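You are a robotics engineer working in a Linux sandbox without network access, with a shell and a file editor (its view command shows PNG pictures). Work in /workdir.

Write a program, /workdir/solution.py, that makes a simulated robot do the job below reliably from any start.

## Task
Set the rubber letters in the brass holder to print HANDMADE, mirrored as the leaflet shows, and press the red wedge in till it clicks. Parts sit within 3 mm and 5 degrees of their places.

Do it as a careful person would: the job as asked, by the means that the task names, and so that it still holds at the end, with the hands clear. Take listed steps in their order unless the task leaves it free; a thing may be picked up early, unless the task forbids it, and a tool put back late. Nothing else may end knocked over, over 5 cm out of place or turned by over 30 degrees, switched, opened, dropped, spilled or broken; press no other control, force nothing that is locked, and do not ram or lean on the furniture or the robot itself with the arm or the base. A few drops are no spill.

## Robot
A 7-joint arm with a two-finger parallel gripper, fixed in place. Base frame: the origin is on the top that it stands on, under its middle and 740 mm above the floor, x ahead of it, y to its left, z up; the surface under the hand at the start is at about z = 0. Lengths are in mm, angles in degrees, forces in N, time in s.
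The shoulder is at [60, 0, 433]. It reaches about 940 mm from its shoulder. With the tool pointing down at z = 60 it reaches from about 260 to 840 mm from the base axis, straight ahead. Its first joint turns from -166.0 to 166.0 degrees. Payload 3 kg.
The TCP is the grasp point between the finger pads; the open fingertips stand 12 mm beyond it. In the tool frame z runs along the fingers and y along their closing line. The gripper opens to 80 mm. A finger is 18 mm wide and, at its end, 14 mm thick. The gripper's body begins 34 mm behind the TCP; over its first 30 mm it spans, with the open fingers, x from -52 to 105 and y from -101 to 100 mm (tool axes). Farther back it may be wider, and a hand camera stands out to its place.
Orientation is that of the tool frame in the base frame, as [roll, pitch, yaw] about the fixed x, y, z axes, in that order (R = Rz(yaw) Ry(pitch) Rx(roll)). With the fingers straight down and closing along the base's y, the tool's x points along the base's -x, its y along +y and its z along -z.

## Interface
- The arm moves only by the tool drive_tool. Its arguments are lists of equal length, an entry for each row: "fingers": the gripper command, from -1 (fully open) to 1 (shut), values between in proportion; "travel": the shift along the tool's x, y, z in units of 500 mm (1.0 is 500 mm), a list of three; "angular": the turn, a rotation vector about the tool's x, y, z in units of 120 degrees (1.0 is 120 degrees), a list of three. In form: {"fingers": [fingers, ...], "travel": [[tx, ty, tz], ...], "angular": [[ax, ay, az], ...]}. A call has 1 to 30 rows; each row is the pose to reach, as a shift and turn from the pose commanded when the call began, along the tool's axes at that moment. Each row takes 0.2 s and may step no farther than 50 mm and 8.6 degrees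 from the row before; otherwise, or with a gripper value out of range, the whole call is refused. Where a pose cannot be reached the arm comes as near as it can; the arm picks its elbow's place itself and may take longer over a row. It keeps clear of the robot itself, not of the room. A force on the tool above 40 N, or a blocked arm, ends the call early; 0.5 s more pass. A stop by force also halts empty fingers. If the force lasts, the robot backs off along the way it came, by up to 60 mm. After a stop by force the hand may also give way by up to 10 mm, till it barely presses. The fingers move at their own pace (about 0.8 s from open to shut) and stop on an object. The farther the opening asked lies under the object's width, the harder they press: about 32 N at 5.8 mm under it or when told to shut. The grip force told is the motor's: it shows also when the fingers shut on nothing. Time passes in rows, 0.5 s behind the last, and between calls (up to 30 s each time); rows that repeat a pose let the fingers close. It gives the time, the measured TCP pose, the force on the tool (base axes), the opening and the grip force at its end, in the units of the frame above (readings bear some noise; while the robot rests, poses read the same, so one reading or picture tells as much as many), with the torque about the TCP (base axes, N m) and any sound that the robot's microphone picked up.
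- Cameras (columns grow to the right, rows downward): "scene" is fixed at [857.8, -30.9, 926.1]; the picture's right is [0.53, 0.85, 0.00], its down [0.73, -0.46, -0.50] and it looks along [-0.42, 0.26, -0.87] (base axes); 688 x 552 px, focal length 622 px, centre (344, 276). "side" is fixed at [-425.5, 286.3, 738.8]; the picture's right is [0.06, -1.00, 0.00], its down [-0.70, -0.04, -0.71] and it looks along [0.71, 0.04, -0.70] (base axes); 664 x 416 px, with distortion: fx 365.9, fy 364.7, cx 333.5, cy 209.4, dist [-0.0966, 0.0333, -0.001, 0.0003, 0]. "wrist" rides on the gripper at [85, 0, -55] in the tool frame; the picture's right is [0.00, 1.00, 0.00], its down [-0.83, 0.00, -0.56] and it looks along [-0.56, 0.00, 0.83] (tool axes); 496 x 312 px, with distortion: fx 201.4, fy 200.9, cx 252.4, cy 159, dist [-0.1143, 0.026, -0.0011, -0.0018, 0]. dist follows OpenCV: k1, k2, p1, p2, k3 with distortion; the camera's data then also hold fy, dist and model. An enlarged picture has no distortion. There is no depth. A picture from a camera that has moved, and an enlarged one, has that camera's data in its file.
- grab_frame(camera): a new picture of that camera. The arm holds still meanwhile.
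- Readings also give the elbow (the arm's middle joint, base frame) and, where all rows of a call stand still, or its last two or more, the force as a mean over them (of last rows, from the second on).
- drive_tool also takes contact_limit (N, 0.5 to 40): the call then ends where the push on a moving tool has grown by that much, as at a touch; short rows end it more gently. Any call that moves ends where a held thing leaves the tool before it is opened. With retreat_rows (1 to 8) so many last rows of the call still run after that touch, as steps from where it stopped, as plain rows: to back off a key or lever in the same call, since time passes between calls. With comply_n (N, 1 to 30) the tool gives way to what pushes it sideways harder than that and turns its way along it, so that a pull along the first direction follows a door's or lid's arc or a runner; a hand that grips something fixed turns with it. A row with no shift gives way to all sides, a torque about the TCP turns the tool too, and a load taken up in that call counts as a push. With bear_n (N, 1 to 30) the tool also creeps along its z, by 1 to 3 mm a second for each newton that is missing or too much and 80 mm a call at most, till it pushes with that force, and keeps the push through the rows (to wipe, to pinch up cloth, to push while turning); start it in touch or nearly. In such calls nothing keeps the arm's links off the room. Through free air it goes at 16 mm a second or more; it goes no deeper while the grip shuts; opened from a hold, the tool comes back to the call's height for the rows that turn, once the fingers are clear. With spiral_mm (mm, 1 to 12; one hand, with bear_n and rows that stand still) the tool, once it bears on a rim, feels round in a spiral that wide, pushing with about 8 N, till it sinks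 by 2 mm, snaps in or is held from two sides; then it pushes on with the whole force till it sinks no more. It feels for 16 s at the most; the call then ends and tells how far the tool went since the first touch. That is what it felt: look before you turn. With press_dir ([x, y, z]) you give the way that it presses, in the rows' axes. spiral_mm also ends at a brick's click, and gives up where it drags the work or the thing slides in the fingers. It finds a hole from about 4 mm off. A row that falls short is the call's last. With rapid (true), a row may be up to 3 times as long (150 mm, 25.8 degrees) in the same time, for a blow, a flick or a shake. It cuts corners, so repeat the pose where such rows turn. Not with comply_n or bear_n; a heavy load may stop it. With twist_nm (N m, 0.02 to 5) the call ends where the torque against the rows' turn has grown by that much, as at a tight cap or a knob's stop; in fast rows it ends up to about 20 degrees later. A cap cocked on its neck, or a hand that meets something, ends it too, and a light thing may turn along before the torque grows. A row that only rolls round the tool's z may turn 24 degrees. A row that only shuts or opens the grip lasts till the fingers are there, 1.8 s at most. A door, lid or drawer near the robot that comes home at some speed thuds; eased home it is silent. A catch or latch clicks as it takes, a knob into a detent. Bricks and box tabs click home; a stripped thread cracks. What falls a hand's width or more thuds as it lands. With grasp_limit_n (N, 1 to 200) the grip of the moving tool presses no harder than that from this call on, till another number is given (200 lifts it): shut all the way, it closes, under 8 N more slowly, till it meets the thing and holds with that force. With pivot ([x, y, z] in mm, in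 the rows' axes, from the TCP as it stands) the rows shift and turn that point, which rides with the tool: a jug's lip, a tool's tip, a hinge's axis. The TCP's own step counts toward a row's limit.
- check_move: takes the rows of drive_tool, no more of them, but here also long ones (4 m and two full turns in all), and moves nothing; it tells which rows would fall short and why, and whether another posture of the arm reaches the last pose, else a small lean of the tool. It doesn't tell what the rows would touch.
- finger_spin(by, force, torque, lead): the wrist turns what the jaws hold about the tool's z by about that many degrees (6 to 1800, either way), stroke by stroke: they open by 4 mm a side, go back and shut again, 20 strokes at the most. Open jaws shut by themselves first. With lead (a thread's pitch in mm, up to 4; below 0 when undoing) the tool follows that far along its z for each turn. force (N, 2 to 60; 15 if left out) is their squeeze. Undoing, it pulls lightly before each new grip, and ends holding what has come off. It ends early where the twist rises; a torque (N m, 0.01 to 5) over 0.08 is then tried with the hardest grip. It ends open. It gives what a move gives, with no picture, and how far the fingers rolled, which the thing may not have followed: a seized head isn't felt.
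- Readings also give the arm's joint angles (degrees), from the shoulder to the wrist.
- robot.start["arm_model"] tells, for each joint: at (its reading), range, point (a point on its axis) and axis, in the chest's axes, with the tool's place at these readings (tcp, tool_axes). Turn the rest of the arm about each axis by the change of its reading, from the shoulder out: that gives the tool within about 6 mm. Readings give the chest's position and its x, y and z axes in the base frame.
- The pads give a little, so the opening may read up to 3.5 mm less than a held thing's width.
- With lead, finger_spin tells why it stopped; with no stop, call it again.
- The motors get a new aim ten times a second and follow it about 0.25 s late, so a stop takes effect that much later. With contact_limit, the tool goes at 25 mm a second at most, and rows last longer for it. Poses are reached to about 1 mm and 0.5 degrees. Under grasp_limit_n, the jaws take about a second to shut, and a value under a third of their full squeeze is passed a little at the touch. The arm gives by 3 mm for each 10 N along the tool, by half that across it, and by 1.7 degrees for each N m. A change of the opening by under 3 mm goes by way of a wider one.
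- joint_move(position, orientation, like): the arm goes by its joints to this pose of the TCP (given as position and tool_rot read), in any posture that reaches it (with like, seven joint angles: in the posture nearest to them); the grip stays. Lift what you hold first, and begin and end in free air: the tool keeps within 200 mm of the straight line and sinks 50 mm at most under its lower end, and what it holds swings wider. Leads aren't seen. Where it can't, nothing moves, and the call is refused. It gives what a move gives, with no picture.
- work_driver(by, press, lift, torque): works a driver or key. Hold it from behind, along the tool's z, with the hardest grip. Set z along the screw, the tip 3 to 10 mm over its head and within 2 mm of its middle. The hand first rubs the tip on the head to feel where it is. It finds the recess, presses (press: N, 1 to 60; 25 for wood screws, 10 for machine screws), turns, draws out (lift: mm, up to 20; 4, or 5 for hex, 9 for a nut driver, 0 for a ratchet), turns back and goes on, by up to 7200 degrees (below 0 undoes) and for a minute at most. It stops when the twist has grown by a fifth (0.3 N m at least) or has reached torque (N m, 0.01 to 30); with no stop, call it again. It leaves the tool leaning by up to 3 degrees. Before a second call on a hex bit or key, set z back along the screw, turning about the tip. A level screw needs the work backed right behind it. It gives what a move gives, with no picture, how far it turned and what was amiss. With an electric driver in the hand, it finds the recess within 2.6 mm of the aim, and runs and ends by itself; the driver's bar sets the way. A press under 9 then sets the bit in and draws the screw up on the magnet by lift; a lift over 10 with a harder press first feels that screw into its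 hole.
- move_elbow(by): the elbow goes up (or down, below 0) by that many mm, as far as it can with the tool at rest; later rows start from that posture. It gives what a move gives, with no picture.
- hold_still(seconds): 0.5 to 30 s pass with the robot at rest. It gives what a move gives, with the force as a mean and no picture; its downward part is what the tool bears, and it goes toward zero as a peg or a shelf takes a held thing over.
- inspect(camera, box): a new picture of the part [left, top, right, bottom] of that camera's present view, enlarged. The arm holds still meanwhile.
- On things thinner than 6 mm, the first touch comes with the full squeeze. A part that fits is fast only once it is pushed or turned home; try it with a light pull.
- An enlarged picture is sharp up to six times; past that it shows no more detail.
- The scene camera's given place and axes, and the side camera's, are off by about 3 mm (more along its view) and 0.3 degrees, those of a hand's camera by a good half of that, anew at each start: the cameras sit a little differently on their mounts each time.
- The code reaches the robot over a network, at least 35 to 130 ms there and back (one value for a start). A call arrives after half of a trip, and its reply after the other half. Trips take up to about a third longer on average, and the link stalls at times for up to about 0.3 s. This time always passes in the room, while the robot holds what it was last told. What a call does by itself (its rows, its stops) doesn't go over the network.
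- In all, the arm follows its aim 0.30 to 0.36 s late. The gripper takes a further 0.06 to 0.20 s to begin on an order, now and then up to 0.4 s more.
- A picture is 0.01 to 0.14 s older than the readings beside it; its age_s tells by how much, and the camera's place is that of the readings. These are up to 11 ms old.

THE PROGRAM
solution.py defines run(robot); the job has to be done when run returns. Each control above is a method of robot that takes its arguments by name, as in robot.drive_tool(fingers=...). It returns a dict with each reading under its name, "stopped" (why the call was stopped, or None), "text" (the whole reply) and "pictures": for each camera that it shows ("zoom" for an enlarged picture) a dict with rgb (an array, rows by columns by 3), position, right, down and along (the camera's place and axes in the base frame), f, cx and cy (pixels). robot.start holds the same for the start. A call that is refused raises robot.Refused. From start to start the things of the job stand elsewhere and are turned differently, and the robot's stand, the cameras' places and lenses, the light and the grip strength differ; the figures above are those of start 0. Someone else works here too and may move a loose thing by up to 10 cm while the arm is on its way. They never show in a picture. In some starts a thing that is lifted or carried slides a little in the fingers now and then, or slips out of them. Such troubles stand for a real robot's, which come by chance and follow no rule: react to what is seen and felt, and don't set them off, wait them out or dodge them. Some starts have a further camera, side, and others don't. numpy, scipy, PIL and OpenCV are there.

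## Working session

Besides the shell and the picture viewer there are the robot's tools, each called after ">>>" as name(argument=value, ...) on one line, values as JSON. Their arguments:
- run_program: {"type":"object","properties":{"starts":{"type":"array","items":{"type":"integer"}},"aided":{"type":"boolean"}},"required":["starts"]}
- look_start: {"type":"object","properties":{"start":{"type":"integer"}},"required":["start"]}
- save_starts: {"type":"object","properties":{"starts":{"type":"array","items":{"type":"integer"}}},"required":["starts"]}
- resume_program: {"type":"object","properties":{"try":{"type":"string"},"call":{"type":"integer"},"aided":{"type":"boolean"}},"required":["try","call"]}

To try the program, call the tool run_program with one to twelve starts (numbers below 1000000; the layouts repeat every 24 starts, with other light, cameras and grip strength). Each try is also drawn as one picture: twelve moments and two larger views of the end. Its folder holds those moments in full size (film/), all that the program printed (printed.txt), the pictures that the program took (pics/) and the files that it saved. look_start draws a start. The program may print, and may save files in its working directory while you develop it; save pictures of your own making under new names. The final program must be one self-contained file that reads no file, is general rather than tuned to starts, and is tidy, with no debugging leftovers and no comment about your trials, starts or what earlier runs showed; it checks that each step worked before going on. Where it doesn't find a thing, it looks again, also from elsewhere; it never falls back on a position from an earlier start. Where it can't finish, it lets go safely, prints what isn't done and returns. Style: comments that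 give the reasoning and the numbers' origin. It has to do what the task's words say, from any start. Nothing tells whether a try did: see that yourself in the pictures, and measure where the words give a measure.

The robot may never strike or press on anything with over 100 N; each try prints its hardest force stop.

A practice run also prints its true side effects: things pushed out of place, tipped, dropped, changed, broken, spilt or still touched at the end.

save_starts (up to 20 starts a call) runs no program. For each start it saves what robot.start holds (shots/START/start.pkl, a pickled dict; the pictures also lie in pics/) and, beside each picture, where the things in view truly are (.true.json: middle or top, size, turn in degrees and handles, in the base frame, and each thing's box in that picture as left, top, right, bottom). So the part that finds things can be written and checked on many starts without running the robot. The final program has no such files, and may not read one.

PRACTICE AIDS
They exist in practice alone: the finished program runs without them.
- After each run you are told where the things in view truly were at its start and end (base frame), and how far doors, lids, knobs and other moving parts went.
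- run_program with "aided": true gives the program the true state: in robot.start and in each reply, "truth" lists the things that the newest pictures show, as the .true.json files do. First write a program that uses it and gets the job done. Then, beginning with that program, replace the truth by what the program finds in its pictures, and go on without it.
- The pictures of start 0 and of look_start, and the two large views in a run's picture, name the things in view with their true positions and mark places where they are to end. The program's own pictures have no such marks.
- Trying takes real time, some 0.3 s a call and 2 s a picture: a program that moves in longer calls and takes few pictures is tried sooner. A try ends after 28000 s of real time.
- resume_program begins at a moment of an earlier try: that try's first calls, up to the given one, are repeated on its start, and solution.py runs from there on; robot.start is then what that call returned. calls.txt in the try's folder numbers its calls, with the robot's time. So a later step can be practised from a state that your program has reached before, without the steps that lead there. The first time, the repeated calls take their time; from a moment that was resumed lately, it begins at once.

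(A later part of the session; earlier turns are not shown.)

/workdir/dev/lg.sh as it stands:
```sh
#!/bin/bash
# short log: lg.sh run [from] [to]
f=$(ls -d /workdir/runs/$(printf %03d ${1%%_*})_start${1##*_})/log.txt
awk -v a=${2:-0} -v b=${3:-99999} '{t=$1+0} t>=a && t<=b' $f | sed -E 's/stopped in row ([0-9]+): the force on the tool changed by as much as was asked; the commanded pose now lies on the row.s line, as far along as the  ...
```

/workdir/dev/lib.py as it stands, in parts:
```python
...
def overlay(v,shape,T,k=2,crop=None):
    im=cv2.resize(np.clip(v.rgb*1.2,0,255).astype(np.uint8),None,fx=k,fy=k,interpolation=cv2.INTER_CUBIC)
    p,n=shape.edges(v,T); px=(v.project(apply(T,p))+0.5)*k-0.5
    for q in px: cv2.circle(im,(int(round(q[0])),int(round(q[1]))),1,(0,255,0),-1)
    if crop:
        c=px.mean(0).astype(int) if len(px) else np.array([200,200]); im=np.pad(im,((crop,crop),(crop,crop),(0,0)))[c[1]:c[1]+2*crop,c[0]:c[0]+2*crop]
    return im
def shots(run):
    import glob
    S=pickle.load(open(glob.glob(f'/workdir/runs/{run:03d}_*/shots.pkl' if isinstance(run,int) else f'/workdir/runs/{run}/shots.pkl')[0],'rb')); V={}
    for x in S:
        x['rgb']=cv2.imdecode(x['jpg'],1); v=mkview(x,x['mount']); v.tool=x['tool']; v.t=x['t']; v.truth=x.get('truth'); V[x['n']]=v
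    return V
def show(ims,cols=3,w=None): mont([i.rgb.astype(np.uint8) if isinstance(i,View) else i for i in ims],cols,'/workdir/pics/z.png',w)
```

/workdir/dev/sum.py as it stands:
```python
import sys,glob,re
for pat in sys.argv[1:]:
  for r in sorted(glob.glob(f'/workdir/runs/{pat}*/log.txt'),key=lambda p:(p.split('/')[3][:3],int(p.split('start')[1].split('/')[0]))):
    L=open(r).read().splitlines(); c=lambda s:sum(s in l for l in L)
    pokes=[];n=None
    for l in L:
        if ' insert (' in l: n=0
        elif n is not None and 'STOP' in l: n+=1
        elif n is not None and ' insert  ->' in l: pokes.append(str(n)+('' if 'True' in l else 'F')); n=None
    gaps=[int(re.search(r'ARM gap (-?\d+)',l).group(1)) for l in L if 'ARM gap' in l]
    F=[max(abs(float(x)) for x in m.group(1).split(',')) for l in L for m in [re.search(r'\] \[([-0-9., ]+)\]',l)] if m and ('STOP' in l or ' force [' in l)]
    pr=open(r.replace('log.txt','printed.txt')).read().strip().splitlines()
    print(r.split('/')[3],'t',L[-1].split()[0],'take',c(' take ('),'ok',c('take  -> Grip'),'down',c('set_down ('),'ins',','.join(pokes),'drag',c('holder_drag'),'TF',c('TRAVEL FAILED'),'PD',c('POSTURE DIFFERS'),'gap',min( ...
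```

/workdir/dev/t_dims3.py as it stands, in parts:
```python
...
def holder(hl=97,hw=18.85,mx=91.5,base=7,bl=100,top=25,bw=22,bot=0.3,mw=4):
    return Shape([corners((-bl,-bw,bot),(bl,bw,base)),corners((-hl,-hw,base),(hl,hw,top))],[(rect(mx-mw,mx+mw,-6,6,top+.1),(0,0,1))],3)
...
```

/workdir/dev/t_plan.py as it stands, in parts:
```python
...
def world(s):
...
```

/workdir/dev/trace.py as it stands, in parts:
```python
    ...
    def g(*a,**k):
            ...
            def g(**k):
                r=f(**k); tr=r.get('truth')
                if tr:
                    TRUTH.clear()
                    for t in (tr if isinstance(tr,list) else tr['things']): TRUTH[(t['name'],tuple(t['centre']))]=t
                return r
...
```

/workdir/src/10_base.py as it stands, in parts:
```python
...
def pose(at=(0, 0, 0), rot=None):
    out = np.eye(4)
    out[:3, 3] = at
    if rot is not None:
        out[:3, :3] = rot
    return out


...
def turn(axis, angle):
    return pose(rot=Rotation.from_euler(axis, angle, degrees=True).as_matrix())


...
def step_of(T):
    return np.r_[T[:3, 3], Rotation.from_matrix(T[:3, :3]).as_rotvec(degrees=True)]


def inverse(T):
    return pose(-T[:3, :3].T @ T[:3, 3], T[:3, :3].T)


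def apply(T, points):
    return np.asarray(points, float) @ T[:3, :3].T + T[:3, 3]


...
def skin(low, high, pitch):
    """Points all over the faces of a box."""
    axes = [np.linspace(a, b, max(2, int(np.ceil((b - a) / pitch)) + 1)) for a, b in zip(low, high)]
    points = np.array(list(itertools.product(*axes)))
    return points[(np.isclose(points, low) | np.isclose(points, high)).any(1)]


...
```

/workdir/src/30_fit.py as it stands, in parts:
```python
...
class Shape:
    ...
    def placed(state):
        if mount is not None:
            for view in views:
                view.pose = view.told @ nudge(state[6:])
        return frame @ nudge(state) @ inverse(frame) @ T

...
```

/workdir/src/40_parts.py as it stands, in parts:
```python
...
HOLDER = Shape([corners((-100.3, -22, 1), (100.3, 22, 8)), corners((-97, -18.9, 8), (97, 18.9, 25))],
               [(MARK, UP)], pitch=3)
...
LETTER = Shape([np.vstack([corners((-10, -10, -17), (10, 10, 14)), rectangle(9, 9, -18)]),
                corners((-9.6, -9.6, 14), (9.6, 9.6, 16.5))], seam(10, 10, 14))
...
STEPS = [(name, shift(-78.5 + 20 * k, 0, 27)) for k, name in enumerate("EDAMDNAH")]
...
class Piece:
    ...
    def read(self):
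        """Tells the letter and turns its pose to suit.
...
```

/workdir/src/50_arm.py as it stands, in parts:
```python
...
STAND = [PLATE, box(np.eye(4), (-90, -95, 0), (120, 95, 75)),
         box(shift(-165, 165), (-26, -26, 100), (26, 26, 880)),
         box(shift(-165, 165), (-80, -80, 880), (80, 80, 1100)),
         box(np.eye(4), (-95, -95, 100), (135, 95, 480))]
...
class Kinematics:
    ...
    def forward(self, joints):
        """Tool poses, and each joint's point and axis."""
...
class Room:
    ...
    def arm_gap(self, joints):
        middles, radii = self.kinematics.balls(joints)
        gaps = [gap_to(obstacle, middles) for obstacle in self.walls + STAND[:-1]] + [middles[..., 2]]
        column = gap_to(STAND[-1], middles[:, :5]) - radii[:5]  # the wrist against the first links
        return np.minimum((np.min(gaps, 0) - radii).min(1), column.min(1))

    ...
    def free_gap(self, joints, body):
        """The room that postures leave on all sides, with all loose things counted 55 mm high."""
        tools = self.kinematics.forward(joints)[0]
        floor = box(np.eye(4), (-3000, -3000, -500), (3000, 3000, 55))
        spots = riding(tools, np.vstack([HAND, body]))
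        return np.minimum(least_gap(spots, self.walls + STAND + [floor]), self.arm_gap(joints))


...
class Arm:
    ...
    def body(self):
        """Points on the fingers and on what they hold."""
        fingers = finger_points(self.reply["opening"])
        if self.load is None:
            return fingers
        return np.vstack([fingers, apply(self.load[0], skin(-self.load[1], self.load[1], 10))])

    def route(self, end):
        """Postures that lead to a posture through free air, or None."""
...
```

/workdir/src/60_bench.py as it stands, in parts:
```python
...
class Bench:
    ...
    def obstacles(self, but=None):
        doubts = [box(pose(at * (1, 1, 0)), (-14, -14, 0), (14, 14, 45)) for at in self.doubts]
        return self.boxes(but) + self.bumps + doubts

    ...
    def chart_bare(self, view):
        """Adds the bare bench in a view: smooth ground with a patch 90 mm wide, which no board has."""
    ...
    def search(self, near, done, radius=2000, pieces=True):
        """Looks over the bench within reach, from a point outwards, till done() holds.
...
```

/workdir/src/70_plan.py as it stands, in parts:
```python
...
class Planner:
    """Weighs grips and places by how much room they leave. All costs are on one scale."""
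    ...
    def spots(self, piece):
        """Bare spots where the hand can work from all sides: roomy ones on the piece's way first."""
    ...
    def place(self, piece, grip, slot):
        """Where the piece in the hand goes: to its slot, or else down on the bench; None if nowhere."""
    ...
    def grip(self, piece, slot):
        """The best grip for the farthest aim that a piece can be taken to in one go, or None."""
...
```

```bash
cd /workdir; python3 dev/sum.py 020; SKIP=xxx W=210 dev/lg.sh 20_17 330 520 | grep -v "fit \|seated" | head -60
```

```text
020_start16 t 743.1 take 9 ok 9 down 0 ins 3,2,3,2,1,1,1,1,1 drag 0 TF 12 PD 0 gap 23 F 3.1 stock 1 | HANDMADE is set, and the  pictures 124 real 1334 0
020_start17 t 704.8 take 24 ok 7 down 4 ins 2,2,2 drag 0 TF 21 PD 1 gap 99 F 1.5 stock 1 | Not finished: M could not pictures 92 real 1360  0
020_start20 t 778.9 take 11 ok 10 down 0 ins 2,2,2,2,2,2,2,1,2 drag 0 TF 0 PD 2 gap 3 F 3.0 stock 2 | HANDMADE is set, and the  pictures 133 real 1361 1
020_start21 t 873.7 take 11 ok 11 down 1 ins 2,2,2,2,2,2,2,2,7,2 drag 0 TF 0 PD 1 gap 99 F 3.8 stock 1 | Not finished: the wedge h pictures 150 real 1511 0
020_start22 t 710.3 take 10 ok 10 down 0 ins 2,2,2,2,2,2,2,3,1 drag 0 TF 0 PD 2 gap 151 F 4.7 stock 2 | HANDMADE is set, and the  pictures 126 real 1275 1
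020_start24 t 1238.6 take 25 ok 13 down 3 ins 2,2,2,2,2,2,2,4,4 drag 1 TF 10 PD 6 gap 17 F 3.3 stock 3 | HANDMADE is set, and the  pictures 175 real 1996 1
020_start26 t 993.1 take 13 ok 10 down 1 ins 2,1,2,2,2,6,2,2,2 drag 0 TF 0 PD 4 gap 99 F 5.0 stock 1 | HANDMADE is set, and the  pictures 141 real 1642 0
 340.5 take -> Grip(w20 [ 1.5 0 11.9 0 -179.8 0 ] J[ 12. 25. 0 149. 0 5. 84.]) 
 340.5 bring (<D [466.1 87. 18.1] up[0.0, 0.0, 1.0] n3 0.58 0.06 0.18>, Grip(w20 [ 1.5 0 11.9 0 -179.8 0 ] J[ 12. 25. 0 149. 0 5. 84.]), [-58.5 0. 27. 0. 0. 0. ])
 340.5 place -> Place([188.8 334.9 27. 0 0 -22.9] True) 
 340.5 find_holder (-1)
 345.6 track_holder -> True [242.7 312.1 0 0 0 -22.9] err [-0.3 -0.9] 0.1
 345.6 place -> Place([188.8 334.9 27. 0 0 -22.9] True) 
 348.5 look -> view loose MANwADROSHT doubts ()
 348.5 see_hold (<D [466.1 87. 18.1] up[0.0, 0.0, 1.0] n3 0.58 0.06 0.18>, Grip(w20 [ 1.5 0 11.9 0 -179.8 0 ] J[ 12. 25. 0 149. 0 5. 84.]))
 348.5 see_hold -> Grip(w20 [ 1.8 0.7 11.8 0. 179.5 0. ] J[ 12. 25. 0 149. 0 5. 84.]) 
 348.5 insert (<D [466.1 87. 18.1] up[0.0, 0.0, 1.0] n3 0.58 0.06 0.18>, Grip(w20 [ 1.8 0.7 11.8 0. 179.5 0. ] J[ 12. 25. 0 149. 0 5. 84.]), [-58.5 0. 27. 0. 0. 0. ], (([ 0. 0. 28.], [ 0. 0. 63.]), [ 67.9 22.2 
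 360.6 STOP touch r6 [190.9, 334.4, 46.8] [0.6, 0.7, 0.2] 19.5 []
 364.4 STOP touch r11 [190.8, 334.6, 39.0] [-0.3, 0.2, 0.9] 19.5 []
 370.7 insert -> True 
 370.7 advance ()
 370.7 confirm (<D? [188.9 334.6 27.2] up[0.0, 0.0, 1.0] n0 0.58 0.06 0.18>)
 370.7 confirm -> True 
 370.7 advance ()
 370.7 study (<A [334.6 224.7 18. ] up[0.0, 0.0, 1.0] n1 0.57 0.54 0.56>)
 370.7 grip -> Grip(w20 [ 4. 0. 13. 0. 180. 0.] J[ 39. 22. 0 159. 0. -1. 25.]) 
 370.7 take (<A [334.6 224.7 18. ] up[0.0, 0.0, 1.0] n1 0.57 0.54 0.56>, Grip(w20 [ 4. 0. 13. 0. 180. 0.] J[ 39. 22. 0 159. 0. -1. 25.]))
 377.9 look -> view loose MANwADROSHT doubts ()
 379.3 see -> True #66 <A [334.5 224.6 18.2] up[0.0, 0.0, 1.0] n2 0.60 0.54 0.60> truth ter a err [-0.5 -0.4 0.2]
 383.1 see -> True #67 <A [334.6 224.7 18.2] up[0.0, 0.0, 1.0] n3 0.59 0.52 0.59> truth ter a err [-0.4 -0.3 0.2]
 396.0 take -> Grip(w20 [ 4.9 0. 12.7 0. 180. 0 ] J[ 39. 22. 0 159. 0. -1. 25.]) 
 396.0 bring (<A [334.6 224.7 18.2] up[0.0, 0.0, 1.0] n3 0.59 0.52 0.59>, Grip(w20 [ 4.9 0. 12.7 0. 180. 0 ] J[ 39. 22. 0 159. 0. -1. 25.]), [-38.5 0. 27. 0. 0. 0. ])
 396.0 place -> Place([207.2 327.1 27. 0 0 -22.9] True) 
 396.0 find_holder (-1)
 399.1 track_holder -> True [242.6 312. 0 0 0 -22.9] err [-0.4 -1. ] 0.1
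 399.1 place -> Place([207.2 327. 27. 0 0 -22.9] True) 
 401.9 look -> view loose MANwDROSHT doubts ()
 401.9 see_hold (<A [334.6 224.7 18.2] up[0.0, 0.0, 1.0] n3 0.59 0.52 0.59>, Grip(w20 [ 4.9 0. 12.7 0. 180. 0 ] J[ 39. 22. 0 159. 0. -1. 25.]))
 401.9 see_hold -> Grip(w20 [ 3.7 0.6 13.2 0. 179.7 0. ] J[ 39. 22. 0 159. 0. -1. 25.]) 
 401.9 insert (<A [334.6 224.7 18.2] up[0.0, 0.0, 1.0] n3 0.59 0.52 0.59>, Grip(w20 [ 3.7 0.6 13.2 0. 179.7 0. ] J[ 39. 22. 0 159. 0. -1. 25.]), [-38.5 0. 27. 0. 0. 0. ], (([ 0. 0. 28.], [ 0. 0. 63.]), [ 65. 22
 416.5 STOP touch r8 [211.2, 326.0, 48.1] [1.3, -1.0, 0.5] 19.6 []
 420.3 STOP touch r11 [211.5, 325.8, 40.1] [1.1, -0.1, 0.5] 19.6 []
 426.7 insert -> True 
 426.7 advance ()
 426.7 confirm (<A? [207.8 326.7 26.9] up[0.0, 0.0, 1.0] n0 0.59 0.52 0.59>)
 426.7 confirm -> True 
 426.7 advance ()
 426.7 study (<M [456.5 338.2 10.3] up[1.0, 0.0, 0.0] n2 0.66 0.37 0.44>)
 426.7 grip -> Grip(w20 [ 9. 0 0. 0 -90. -0.] J[ 42. 35. -1. 129. -1. 16. 92.]) 
 426.7 take (<M [456.5 338.2 10.3] up[1.0, 0.0, 0.0] n2 0.66 0.37 0.44>, Grip(w20 [ 9. 0 0. 0 -90. -0.] J[ 42. 35. -1. 129. -1. 16. 92.]))
 435.2 look -> view loose MANwDROSHT doubts ()
 436.5 see -> True #73 <M [456.4 338.3 10.3] up[1.0, 0.0, 0.0] n3 0.60 0.33 0.37> truth ter m err [-0.6 0.3 0.3]
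 440.6 see -> True #74 <M [456.5 338.2 10.3] up[1.0, 0.0, 0.0] n4 0.58 0.31 0.35> truth ter m err [-0.5 0.2 0.3]
 453.5 take -> Grip(w20 [ 9.8 0. -0.8 0. -90.1 0. ] J[ 42. 35. -1. 129. -1. 16. 92.]) 
 453.5 bring (<M [456.5 338.2 10.3] up[1.0, 0.0, 0.0] n4 0.58 0.31 0.35>, Grip(w20 [ 9.8 0. -0.8 0. -90.1 0. ] J[ 42. 35. -1. 129. -1. 16. 92.]), [-18.5 0. 27. 0. 0. 0. ])
 453.5 place -> Place([410.5 283. 10. -28.2 -86.8 -28.2] False) 
 456.0 look -> view loose ANwDROSHT doubts ()
 456.0 see_hold (<M [456.5 338.2 10.3] up[1.0, 0.0, 0.0] n4 0.58 0.31 0.35>, Grip(w20 [ 9.8 0. -0.8 0. -90.1 0. ] J[ 42. 35. -1. 129. -1. 16. 92.]))
 456.0 see_hold -> Grip(w20 [ 10.2 0.8 0.8 0. -90.2 0 ] J[ 42. 35. -1. 129. -1. 16. 92.]) 
 456.0 set_down (<M [456.5 338.2 10.3] up[1.0, 0.0, 0.0] n4 0.58 0.31 0.35>, Grip(w20 [ 10.2 0.8 0.8 0. -90.2 0 ] J[ 42. 35. -1. 129. -1. 16. 92.]), Place([410.5 283. 10. -28.2 -86.8 -28.2] False))
 464.1 STOP touch r10 [411.0, 284.1, 20.3] [0.0, -0.2, -0.7] 19.5 []
 470.8 see -> True #77 <M? [410.9 282.9 10.2] up[0.0, 1.0, 0.0] n1 0.26 0.05 0.01> truth ter m err [-1.1 -0.1 0.2]
 470.8 advance ()
 470.8 study (<M? [410.9 282.9 10.2] up[0.0, 1.0, 0.0] n1 0.26 0.05 0.01>)
 474.7 see -> True #78 <M [410.9 283. 10.2] up[1.0, 0.0, 0.0] n2 0.52 0.31 0.30> truth ter m err [-1.1 0. 0.2]
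 474.7 grip -> Grip(w20 [ 7. 0 0 0 -90. -0.] J[ 41. 30. -2. 142. -1. 7. 76.]) 
 474.7 take (<M [410.9 283. 10.2] up[1.0, 0.0, 0.0] n2 0.52 0.31 0.30>, Grip(w20 [ 7. 0 0 0 -90. -0.] J[ 41. 30. -2. 142. -1. 7. 76.]))Traceback (most recent call last):
  File "/workdir/dev/sum.py", line 13, in <module>
    print(r.split('/')[3],'t',L[-1].split()[0],'take',c(' take ('),'ok',c('take  -> Grip'),'down',c('set_down ('),'ins',','.join(pokes),'drag',c('holder_drag'),'TF',c('TRAVEL FAILED'),'PD',c('POSTURE DIFFERS'),'gap',min(gaps or [99]),'F',max(F or [0]),'stock',c('take_stock ('),'|',pr[0][:25],pr[-1][:22],pr[-1].count('array'))
                              ~~~~~~~~~~~~~^^^
IndexError: list index out of range
```

```bash
cd /workdir && SKIP=xxx W=170 dev/lg.sh 20_21 840 900 | tail -28; echo; SKIP=xxx W=170 dev/lg.sh 20_27 0 2000 | grep -n "check_row" | head -8
```

```text
 854.2 STOP touch r10 [281.4, 384.3, 45.2] [-0.1, 1.1, -1.1] 19.7 ['heard: snap']
 860.3 insert -> True 
 860.3 advance ()
 860.3 confirm (<wedge? [281.2 379.6 31.5] up[0.0, 0.0, 1.0] n0 >)
 860.3 seated (8)
 860.3 fit seated #[142] [ 0. -0.1 0 -0.1 0.3 0.2] 0.88 ()
 860.3 seated -> <wedge? [281.3 379.1 31. ] up[0.0, 0.0, 1.0] n1 > 
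 860.3 confirm -> True 
 860.3 check_row ()
 865.6 fit fit_holder #[143] [ 0.4 0.5 0. 0. 0 0.1] 0.65 ()
 865.6 track_holder -> True [259.6 302. 0. 0. 0 75.7] err [0.6 1. ] 0.7
 865.6 seated (0)
 865.6 fit seated #[144] [ 0.3 0.3 0.3 -0.4 0.2 -0.2] 0.77 ()
 865.6 seated -> <E [239.7 226.3 27.1] up[0.0, 0.0, 1.0] n1 0.69 0.35 0.38> 
 865.6 seated (1)
 865.6 fit seated #[145] [ 0.1 0.1 0.1 -0.2 -0.3 0.1] 0.87 ()
 865.6 seated -> <D [244.9 245.5 27.1] up[0.0, 0.0, 1.0] n1 0.79 0.16 0.43> 
 865.6 seated (2)
 865.6 fit seated #[146] [ 0. 0.3 0.3 -0.3 -0.1 -0.1] 0.92 ()
 865.6 seated -> <A [249.5 265. 27.1] up[0.0, 0.0, 1.0] n1 0.79 0.71 0.79> 
 869.6 fit fit_holder #[147] [ 1.3 0.3 0 0. 0. 0.1] 0.59 ()
 869.6 track_holder -> True [259.2 299.2 0. 0. 0 75.7] err [ 0.2 -1.8] 0.7
 869.6 seated (3)
 869.6 fit seated #[148] [-0.8 0.1 0.1 -0.3 0.6 -0.1] 0.62 ()
 873.7 fit fit_holder #[149] [ 0.3 -0.1 0. 0. 0 0. ] 0.50 ()
 873.7 track_holder -> False [259.2 299.2 0. 0. 0 75.7] err [ 0.2 -1.8] 0.7
 873.7 look -> view loose TSOR doubts ()
 873.7 check_row -> False 

352: 793.5 check_row ()
386: 810.1 check_row -> False 
397: 815.3 check_row ()
431: 835.9 check_row -> False 
442: 841.4 check_row ()
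476: 861.7 check_row -> False 
487: 867.1 check_row ()
520: 887.4 check_row -> False 
```

```bash
cd /workdir && SKIP=xxx W=190 dev/lg.sh 20_17 474 560 | grep -v "fit \|seated" | tail -n +4 | head -40; echo; SKIP=xxx W=170 dev/lg.sh 20_27 800 816 | grep -v "seated (" | tail -22
```

```text
 484.3 look -> view loose ANwDROSHTM doubts ()
 485.6 see -> True #80 <M [410.9 283. 10.3] up[1.0, 0.0, 0.0] n3 0.51 0.30 0.29> truth ter m err [-1.1 0. 0.3]
 489.7 see -> True #81 <M [410.9 283. 10.3] up[1.0, 0.0, 0.0] n4 0.53 0.30 0.30> truth ter m err [-1.1 0. 0.3]
 503.1 take -> Grip(w20 [ 6.8 0 0.7 0. -89.9 0. ] J[ 41. 30. -2. 142. -1. 7. 76.]) 
 503.1 bring (<M [410.9 283. 10.3] up[1.0, 0.0, 0.0] n4 0.53 0.30 0.30>, Grip(w20 [ 6.8 0 0.7 0. -89.9 0. ] J[ 41. 30. -2. 142. -1. 7. 76.]), [-18.5 0. 27. 0. 0. 0. ])
 503.1 place -> Place([410.5 283. 10. -28.2 -86.8 -28.2] False) 
 505.1 look -> view loose ANwDROSHT doubts ()
 505.1 see_hold (<M [410.9 283. 10.3] up[1.0, 0.0, 0.0] n4 0.53 0.30 0.30>, Grip(w20 [ 6.8 0 0.7 0. -89.9 0. ] J[ 41. 30. -2. 142. -1. 7. 76.]))
 505.1 see_hold -> Grip(w20 [ 7.4 0.5 1.2 0. -89.2 0. ] J[ 41. 30. -2. 142. -1. 7. 76.]) 
 505.1 set_down (<M [410.9 283. 10.3] up[1.0, 0.0, 0.0] n4 0.53 0.30 0.30>, Grip(w20 [ 7.4 0.5 1.2 0. -89.2 0. ] J[ 41. 30. -2. 142. -1. 7. 76.]), Place([410.5 283. 10. -28.2 -86.8 -28.2] Fa
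 513.2 STOP touch r10 [409.6, 282.9, 17.5] [0.0, 0.4, 0.3] 19.5 []
 519.8 see -> True #84 <M? [410.3 281.7 10.1] up[1.0, 0.0, 0.0] n1 0.25 0.04 0.00> truth ter m err [-0.7 -0.3 0.1]
 519.8 advance ()
 519.8 study (<M? [410.3 281.7 10.1] up[1.0, 0.0, 0.0] n1 0.25 0.04 0.00>)
 524.2 see -> True #85 <M [410.2 281.7 10.1] up[1.0, 0.0, 0.0] n2 0.54 0.33 0.33> truth ter m err [-0.8 -0.3 0.1]
 524.2 grip -> Grip(w20 [ 7. 0. 0 0 -90. -0.] J[ 40. 30. -1. 143. -1. 8. 75.]) 
 524.2 take (<M [410.2 281.7 10.1] up[1.0, 0.0, 0.0] n2 0.54 0.33 0.33>, Grip(w20 [ 7. 0. 0 0 -90. -0.] J[ 40. 30. -1. 143. -1. 8. 75.]))
 533.1 look -> view loose ANwDROSHTM doubts ()
 534.4 see -> True #87 <M [410.1 281.7 10.2] up[1.0, 0.0, 0.0] n3 0.51 0.30 0.29> truth ter m err [-0.9 -0.3 0.2]
 538.6 see -> True #88 <M [410.1 281.7 10.3] up[1.0, 0.0, 0.0] n4 0.53 0.30 0.29> truth ter m err [-0.9 -0.3 0.3]
 551.6 take -> Grip(w20 [ 6.1 0 0.1 0. -90. 0. ] J[ 40. 30. -1. 143. -1. 8. 75.]) 
 551.6 bring (<M [410.1 281.7 10.3] up[1.0, 0.0, 0.0] n4 0.53 0.30 0.29>, Grip(w20 [ 6.1 0 0.1 0. -90. 0. ] J[ 40. 30. -1. 143. -1. 8. 75.]), [-18.5 0. 27. 0. 0. 0. ])
 551.6 place -> Place([410.5 283. 10. -28.2 -86.8 -28.2] False) 
 553.9 look -> view loose ANwDROSHT doubts ()
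 553.9 see_hold (<M [410.1 281.7 10.3] up[1.0, 0.0, 0.0] n4 0.53 0.30 0.29>, Grip(w20 [ 6.1 0 0.1 0. -90. 0. ] J[ 40. 30. -1. 143. -1. 8. 75.]))
 553.9 see_hold -> Grip(w20 [ 6.5 0.4 0.5 0. -89.7 0. ] J[ 40. 30. -1. 143. -1. 8. 75.]) 
 553.9 set_down (<M [410.1 281.7 10.3] up[1.0, 0.0, 0.0] n4 0.53 0.30 0.29>, Grip(w20 [ 6.5 0.4 0.5 0. -89.7 0. ] J[ 40. 30. -1. 143. -1. 8. 75.]), Place([410.5 283. 10. -28.2 -86.8 -28.2] F

 801.2 fit seated #[123] [ 0.5 0.1 -0.1 -0.3 -0.3 0.1] 0.83 ()
 801.2 seated -> <D [317.6 117.2 27.1] up[0.0, 0.0, 1.0] n1 0.79 0.13 0.41> 
 801.2 fit seated #[124] [ 0.3 0.1 0.1 -0.2 0.3 0 ] 0.91 ()
 801.2 seated -> <N [317.4 137.1 27.1] up[0.0, 0.0, 1.0] n1 0.83 0.28 0.26> 
 804.7 fit fit_holder #[125] [ 0.1 -0.2 0. 0. 0. 0.1] 0.72 ()
 804.7 track_holder -> True [317.5 115.1 0. 0 0. 89.8] err [0.5 0.1] -0.2
 804.7 fit seated #[126] [ 0.4 0.1 0. -0.2 -0.8 0.3] 0.75 ()
 804.7 seated -> <A [317.7 157. 27.1] up[0.0, 0.0, 1.0] n1 0.79 0.66 0.79> 
 804.7 fit seated #[127] [-0.2 0.3 0.3 -0.3 -0.6 0.2] 0.61 ()
 810.1 fit fit_holder #[128] [-3.4 0.1 0 0. 0 0.1] 0.72 ()
 810.1 track_holder -> True [317.9 115.1 0. 0 0. 90.1] err [0.9 0.1] 0.1
 810.1 fit seated #[129] [-0.4 0.6 0 -0.4 0.1 0.1] 0.86 ()
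 810.1 check_row -> False 
 810.1 advance ()
 810.1 confirm (<H? [317.3 177.2 27.1] up[0.0, 0.0, 1.0] n0 0.80 0.28 0.25>)
 810.1 fit seated #[130] [-0.5 0.6 0. -0.5 0 0.1] 0.84 ()
 815.3 fit fit_holder #[131] [ 3.3 0.2 0. 0 0. 0 ] 0.73 ()
 815.3 track_holder -> True [318.5 114.8 0. 0 0. 90.3] err [ 1.5 -0.2] 0.3
 815.3 fit seated #[132] [ 0.2 -0.1 0. 0.1 -0.1 0. ] 0.57 ()
 815.3 seated -> <H [318.3 176.5 27. ] up[0.0, 0.0, 1.0] n1 0.37 0.07 0.11> 
 815.3 confirm -> True 
 815.3 check_row ()
```

```bash
cd /workdir && cat > /tmp/a.py <<'E'
exec(open('/workdir/dev/lib.py').read())
ims=[]
V=shots('020_start21')
for n in (147,149):
    v=V[n]; t=[t for t in v.truth if 'holder' in t['name']][0]; T0=pose(np.array(t['centre'])*(1,1,0))@turn('z',t['yaw'])
    ims.append(cv2.resize(overlay(v,HOLDER,T0),(620,390)))
ims.append(cv2.resize(overlay(V[148],LETTER,pose((259.2,299.2,0))@turn('z',75.7)@STEPS[3][1]),(620,390)))
import re
L=open('/workdir/runs/020_start27/log.txt').read().splitlines()[352:386]
ns=[int(m.group(1)) for l in L for m in [re.search(r'#\[(\d+)',l)] if m][-3:]; print(ns)
V=shots('020_start27')
ims+=[cv2.resize(V[n].rgb.astype(np.uint8),(620,390)) for n in ns]
show(ims,3)
E
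OMP_NUM_THREADS=1 python3 /tmp/a.py
```

```text
[127, 128, 129]
```

View /workdir/pics/z.png

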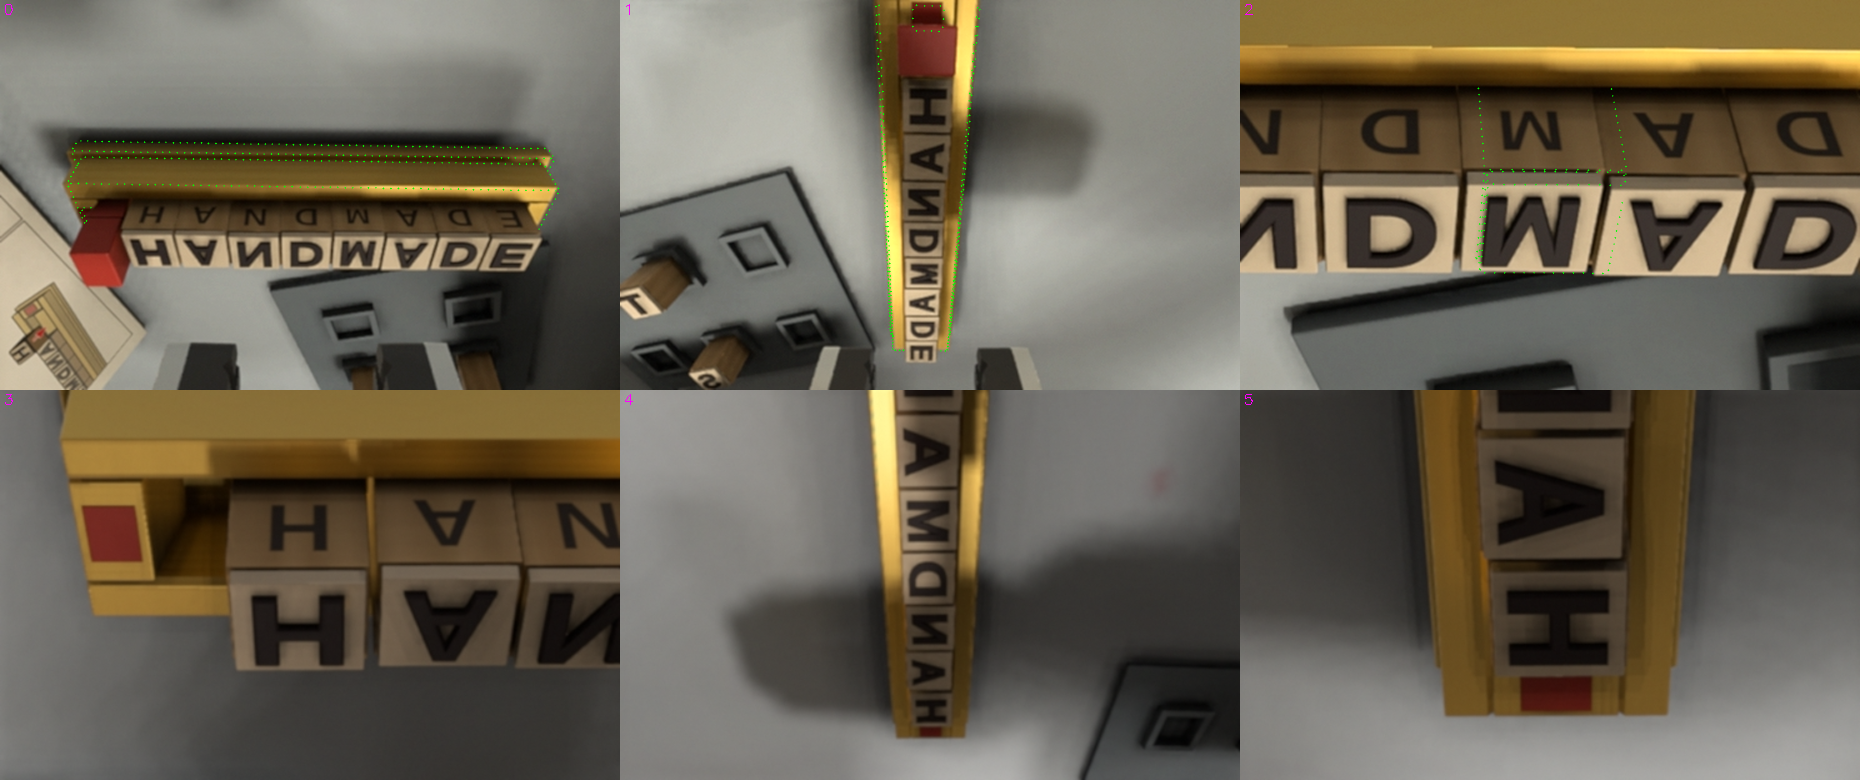

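```bash
cd /workdir && SKIP=xxx W=190 dev/lg.sh 20_17 565 720 | grep  "take (\|TRAVEL\|place ->\|STOP\|REFUSED" | head -24; cat dev/t_p2.py; cat dev/t_plan.py
```

```text
 572.9 take (<M [410.1 282.3 10.1] up[1.0, 0.0, 0.0] n2 0.46 0.30 0.25>, Grip(w20 [ 17. 0 0 0 -130. -0.] J[106. 55. -48. 155. 13. -6. 93.]))
 579.3 TRAVEL FAILED [106.5 54.9 -47.9 154.8 13.1 -5.6 92.7] [ 66.6 27.5 -21.4 151.5 -12.2 -3.9 66.5]
 579.3 take (<M [410.1 282.3 10.1] up[1.0, 0.0, 0.0] n2 0.46 0.30 0.25>, Grip(w20 [ 17. 0 0 0 -130. -0.] J[106. 55. -48. 155. 13. -6. 93.]))
 586.2 TRAVEL FAILED [106.5 54.9 -47.9 154.8 13.1 -5.6 92.7] [ 66.6 27.5 -21.4 151.5 -12.2 -3.9 66.5]
 586.2 take (<M [410.1 282.3 10.1] up[1.0, 0.0, 0.0] n2 0.46 0.30 0.25>, Grip(w20 [ 17. 0 0 0 -130. -0.] J[106. 55. -48. 155. 13. -6. 93.]))
 593.2 TRAVEL FAILED [106.5 54.9 -47.9 154.8 13.1 -5.6 92.7] [ 66.6 27.5 -21.4 151.5 -12.2 -3.9 66.5]
 593.2 take (<M [410.1 282.3 10.1] up[1.0, 0.0, 0.0] n2 0.46 0.30 0.25>, Grip(w20 [ 17. 0 0 0 -130. -0.] J[106. 55. -48. 155. 13. -6. 93.]))
 600.4 TRAVEL FAILED [106.5 54.9 -47.9 154.8 13.1 -5.6 92.7] [ 66.6 27.5 -21.4 151.5 -12.2 -3.9 66.5]
 600.4 take (<M [410.1 282.3 10.1] up[1.0, 0.0, 0.0] n2 0.46 0.30 0.25>, Grip(w20 [ 17. 0 0 0 -130. -0.] J[106. 55. -48. 155. 13. -6. 93.]))
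 607.9 TRAVEL FAILED [106.5 54.9 -47.9 154.8 13.1 -5.6 92.7] [ 66.6 27.5 -21.4 151.5 -12.2 -3.9 66.5]
 607.9 take (<M [410.1 282.3 10.1] up[1.0, 0.0, 0.0] n2 0.46 0.30 0.25>, Grip(w20 [ 17. 0 0 0 -130. -0.] J[106. 55. -48. 155. 13. -6. 93.]))
 615.4 TRAVEL FAILED [106.5 54.9 -47.9 154.8 13.1 -5.6 92.7] [ 66.6 27.5 -21.4 151.5 -12.2 -3.9 66.5]
 615.4 take (<M [410.1 282.3 10.1] up[1.0, 0.0, 0.0] n2 0.46 0.30 0.25>, Grip(w20 [ 17. 0 0 0 -130. -0.] J[106. 55. -48. 155. 13. -6. 93.]))
 623.3 TRAVEL FAILED [106.5 54.9 -47.9 154.8 13.1 -5.6 92.7] [ 66.6 27.5 -21.4 151.5 -12.2 -3.9 66.5]
 623.3 take (<M [410.1 282.3 10.1] up[1.0, 0.0, 0.0] n2 0.46 0.30 0.25>, Grip(w20 [ 17. 0 0 0 -130. -0.] J[106. 55. -48. 155. 13. -6. 93.]))
 631.0 TRAVEL FAILED [106.5 54.9 -47.9 154.8 13.1 -5.6 92.7] [ 66.6 27.5 -21.4 151.5 -12.2 -3.9 66.5]
 631.0 take (<M [410.1 282.3 10.1] up[1.0, 0.0, 0.0] n2 0.46 0.30 0.25>, Grip(w20 [ 17. 0 0 0 -130. -0.] J[106. 55. -48. 155. 13. -6. 93.]))
 638.4 TRAVEL FAILED [106.5 54.9 -47.9 154.8 13.1 -5.6 92.7] [ 66.6 27.5 -21.4 151.5 -12.2 -3.9 66.5]
 638.4 take (<M [410.1 282.3 10.1] up[1.0, 0.0, 0.0] n2 0.46 0.30 0.25>, Grip(w20 [ 17. 0 0 0 -130. -0.] J[106. 55. -48. 155. 13. -6. 93.]))
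 646.6 TRAVEL FAILED [106.5 54.9 -47.9 154.8 13.1 -5.6 92.7] [ 66.6 27.5 -21.4 151.5 -12.2 -3.9 66.5]
 646.6 take (<M [410.1 282.3 10.1] up[1.0, 0.0, 0.0] n2 0.46 0.30 0.25>, Grip(w20 [ 17. 0 0 0 -130. -0.] J[106. 55. -48. 155. 13. -6. 93.]))
 653.9 TRAVEL FAILED [106.5 54.9 -47.9 154.8 13.1 -5.6 92.7] [ 66.6 27.5 -21.4 151.5 -12.2 -3.9 66.5]
 653.9 take (<M [410.1 282.3 10.1] up[1.0, 0.0, 0.0] n2 0.46 0.30 0.25>, Grip(w20 [ 17. 0 0 0 -130. -0.] J[106. 55. -48. 155. 13. -6. 93.]))
 662.9 TRAVEL FAILED [106.5 54.9 -47.9 154.8 13.1 -5.6 92.7] [ 66.6 27.5 -21.4 151.5 -12.2 -3.9 66.5]
from t_plan import *
s,k=int(sys.argv[1]),int(sys.argv[2])
a,b=world(s)
if len(sys.argv)>4: a.room=b.room=Room(a.kinematics,pose(eval(sys.argv[4])[:2]+(0,))@turn('z',eval(sys.argv[4])[2]),pose(eval(sys.argv[4])[:2]+(0,))@turn('z',eval(sys.argv[4])[3]))
P=Planner(b); print(step_of(a.room.frame))
for (name,slot),p in list(zip(STEPS,list(b.loose)))[:k]:
    p.pose=b.holder@slot; b.loose.remove(p); b.placed.append(p)
p=b.loose[0]; slot=STEPS[k][1]; print(p.t, apply(inverse(a.room.frame),p.centre))
obs=b.obstacles(p)
for width,tools,tilts,costs in grips(p.shape,p.pose,eval(sys.argv[3])):
    c=P.crowding(tools,[width,width+PLAY],obs,p.level); ok=np.isfinite(c)
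    print('line',(inverse(p.pose)@tools[0])[:3,1] if len(tools) else None,width)
    for t in np.unique(tilts[ok]):
        i=np.argmin(np.where(tilts==t,costs+c,np.inf)); J,r=a.room.solve(tools[i])
        w=r[0] and P.way_out(tools[i],J[0],width,obs,(inverse(tools[i])@p.pose,p.shape.half))
        print('  ',t,round(costs[i],1),round(c[i],1),r,J[0].round(0),a.room.arm_gap(J).round(0),bool(w))
from lib import *
from table import TABLE
class R:
    class Refused(Exception): pass
def world(s):
    r=R(); r.start=start(s); a=Arm(r); L=np.array(TABLE[s][1]); a.room=Room(a.kinematics,L,pose(L[:3,3])@turn('z',45*round(heading(L[:3,0])/45))); b=Bench(a); th=TABLE[s][2]
    b.holder=pose(np.array(th[0][1])*(1,1,0))@turn('z',th[0][2]); b.bare[:]=True
    for t in truth(s):
        if 'board' in t['name']:
            B=box(pose(t['centre'])@turn('z',t['yaw']),-np.array(t['size'])/2,np.array(t['size'])/2); b.bare&=gap_to(B,b.cells)>9
    for t in th[1:]:
        p=Piece.__new__(Piece); p.shape=WEDGE if 'wedge' in t[0] else LETTER; p.name=t[0][-1].upper() if p.shape is LETTER else 'wedge'
        p.pose=pose(t[1])@turn('z',t[2])@turn('y',{0:0,90:-90,76:75}[t[3]]); p.t=t; b.loose.append(p)
    for B in b.boxes(): b.bare&=gap_to(B,b.cells)>15
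    return a,b
if __name__=='__main__':
  for s in eval(sys.argv[1]):
    a,b=world(s); P=Planner(b); out=[]; t0=time.time()
    if not P.slots_roomy(b.holder):
        d=P.holder_drag(); out.append('DRAG %s'%(d and d[1].round()))
        if d: b.holder=pose(d[1])@b.holder
    for (name,slot),p in zip(STEPS,list(b.loose)):
        txt=name[0]+('~' if p.t[3] else '')+':'
        for k in range(4):
            g=P.grip(p,slot)
            if not g: txt+='NOGRIP'; break
            tool=p.pose@inverse(g.held); a.reply=dict(a.reply); a.reply['joint angles']=g.way.joints
            pl=P.place(p,g,slot)
            txt+='%s%+.0f%s%s'%('xyz'[np.abs(g.held[1,:3]).argmax()],np.degrees(np.arcsin(tool[2,0])),'K' if g.askew else '','/' if length(g.way.shifts[-1][:2])>1 else '')
            if not pl: txt+='NOPLACE'; break
            if pl.in_slot: break
            txt+='>(%.0f)'%length(pl.pose[:3,3]-p.centre); p.pose=pl.pose
        p.pose=b.holder@slot; b.loose.remove(p); b.placed.append(p); out.append(txt)
    print(s,' '.join(out),'%.0fs'%(time.time()-t0),flush=True)
```

View /workdir/runs/020_start17/film.png

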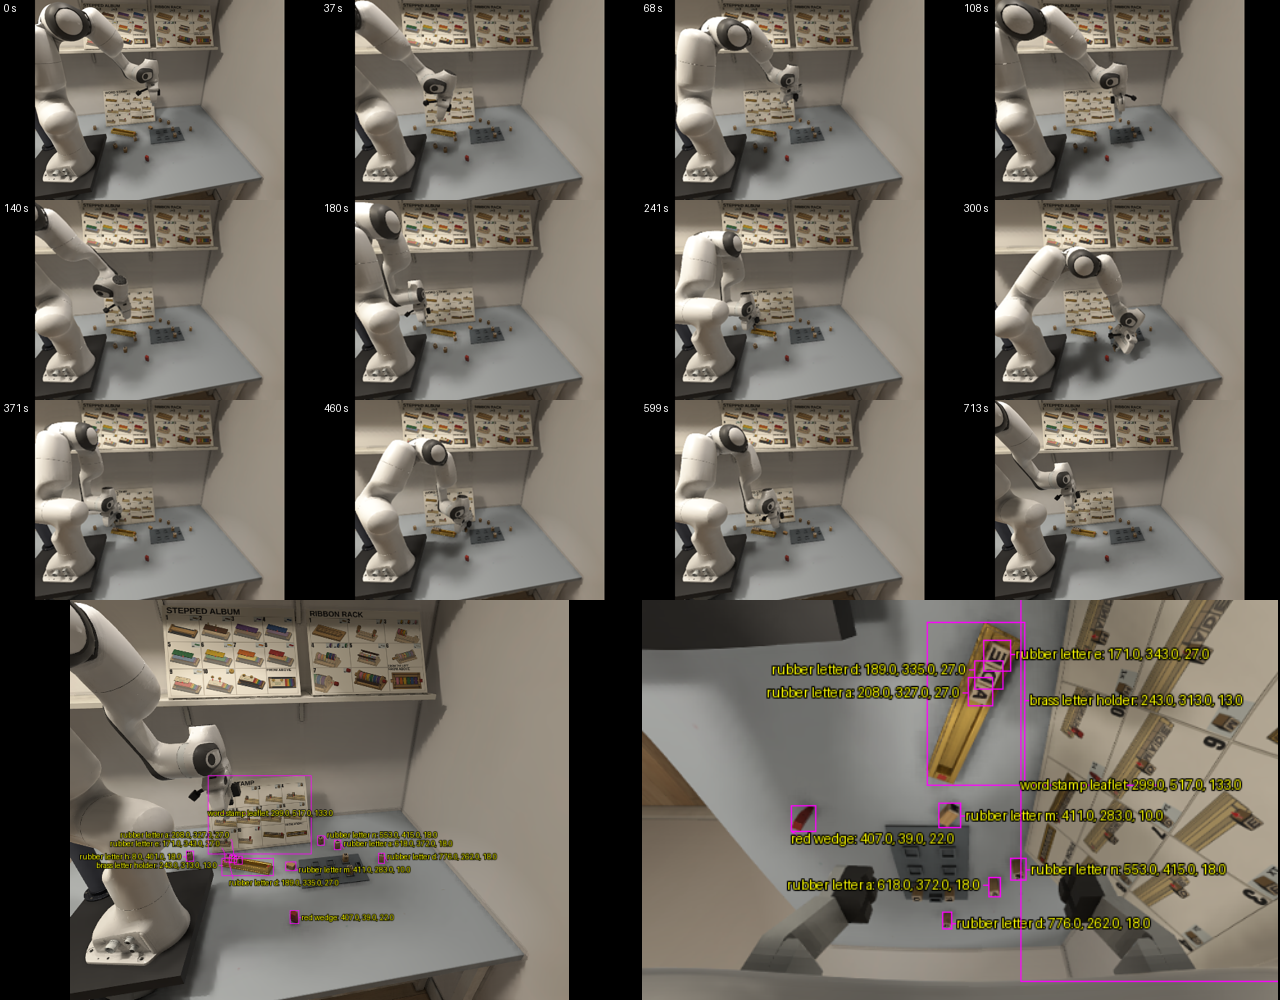

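```bash
cd /workdir && cat > dev/t_17.py <<'E'
from t_plan import *
def state(run,s,k,upto):
    a,b=world(s); V=shots(run); b.bare[:]=False
    for n,v in V.items():
        if n<=upto and v.K[0,0]<215: b.chart_bare(v)
    for (name,slot),p in list(zip(STEPS,list(b.loose)))[:k]:
        p.pose=b.holder@slot; b.loose.remove(p); b.placed.append(p)
    return a,b
def draw(b,marks=()):
    im=cv2.resize(np.dstack([b.bare*120+40]*3).astype(np.uint8),None,fx=4,fy=4,interpolation=0)
    px=lambda p:tuple(int(x) for x in apply(inverse(b.chart),np.array(p,float))[:2])
    for m,h in b.obstacles()+STAND+[b.room.sheet]:
        for p in apply(m,skin(-h,h,4)): cv2.circle(im,px(p),1,(255,200,0),-1)
    for p,c in marks: cv2.circle(im,px(p),4,c,-1)
    return im[::-1].copy()
if __name__=='__main__':
    a,b=state('020_start17',17,3,72); P=Planner(b); p=b.loose[0]; slot=STEPS[3][1]
    S=P.spots(p); marks=[(s,(0,255,0) if i<15 else (0,120,255)) for i,s in enumerate(S)]
    for k in range(4):
        t0=time.time(); g=P.grip(p,slot); a.reply=dict(a.reply); r=a.route(g.way.joints); a.reply['joint angles']=g.way.joints; pl=P.place(p,g,slot)
        print(step_of(inverse(g.held)),g.way.joints,r is not None,step_of(pl.pose),pl.way.joints,pl.in_slot,time.time()-t0); marks.append((pl.pose[:3,3],(255,0,0)))
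        if pl.in_slot: break
        p.pose=pl.pose
    show([draw(b,marks)],1)
    a.reply['joint angles']=[66.6,27.5,-21.4,151.5,-12.2,-3.9,66.5]; a.reply['opening']=32; end=np.array([106.5,54.9,-47.9,154.8,13.1,-5.6,92.7])
    line=np.linspace(a.joints,end,12); print(a.room.free_gap(line,a.body()),a.room.arm_gap(line),a.kinematics.forward(line)[0][:,2,3]); t0=time.time(); print(a.route(end),time.time()-t0)
E
cd dev && OMP_NUM_THREADS=1 python3 t_17.py
```

```text
[  17.   -0.   12.    0. -120.   -0.] [  16.57   38.     16.49  121.99   34.4    34.64 -136.36] True [435.69 100.98  18.     0.     0.     0.  ] [  8.35  47.45   1.79 105.58   7.61  86.5    5.5 ] False 1.9793407917022705
[  2.   0.  13. 180.   0.   0.] [  14.96   23.61   -0.    153.62    0.      2.76 -165.03] True [225.97 320.23  27.     0.     0.   -23.  ] [ 62.27  22.05  -0.   158.64   0.    -0.7  -94.73] True 2.4021432399749756
[38.45 24.78 13.24  4.02 -2.7  -6.78 -8.1  -6.56 -2.11  5.28 12.04 17.96] [104.22  90.61  77.61  65.33  53.87  43.31  33.92  26.82  22.36  20.6   21.35  24.24] [106.94  94.36  83.88  75.63  69.72  66.26  65.29  66.88  71.05  77.79  87.09  98.88]
[array([ 71.79,  17.18, -27.33, 154.43, -13.77,   3.57,  65.97]), array([114.7 ,  48.62, -57.72, 158.99,  12.21,  -0.79,  88.82]), array([106.5,  54.9, -47.9, 154.8,  13.1,  -5.6,  92.7])] 0.6295905113220215
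```

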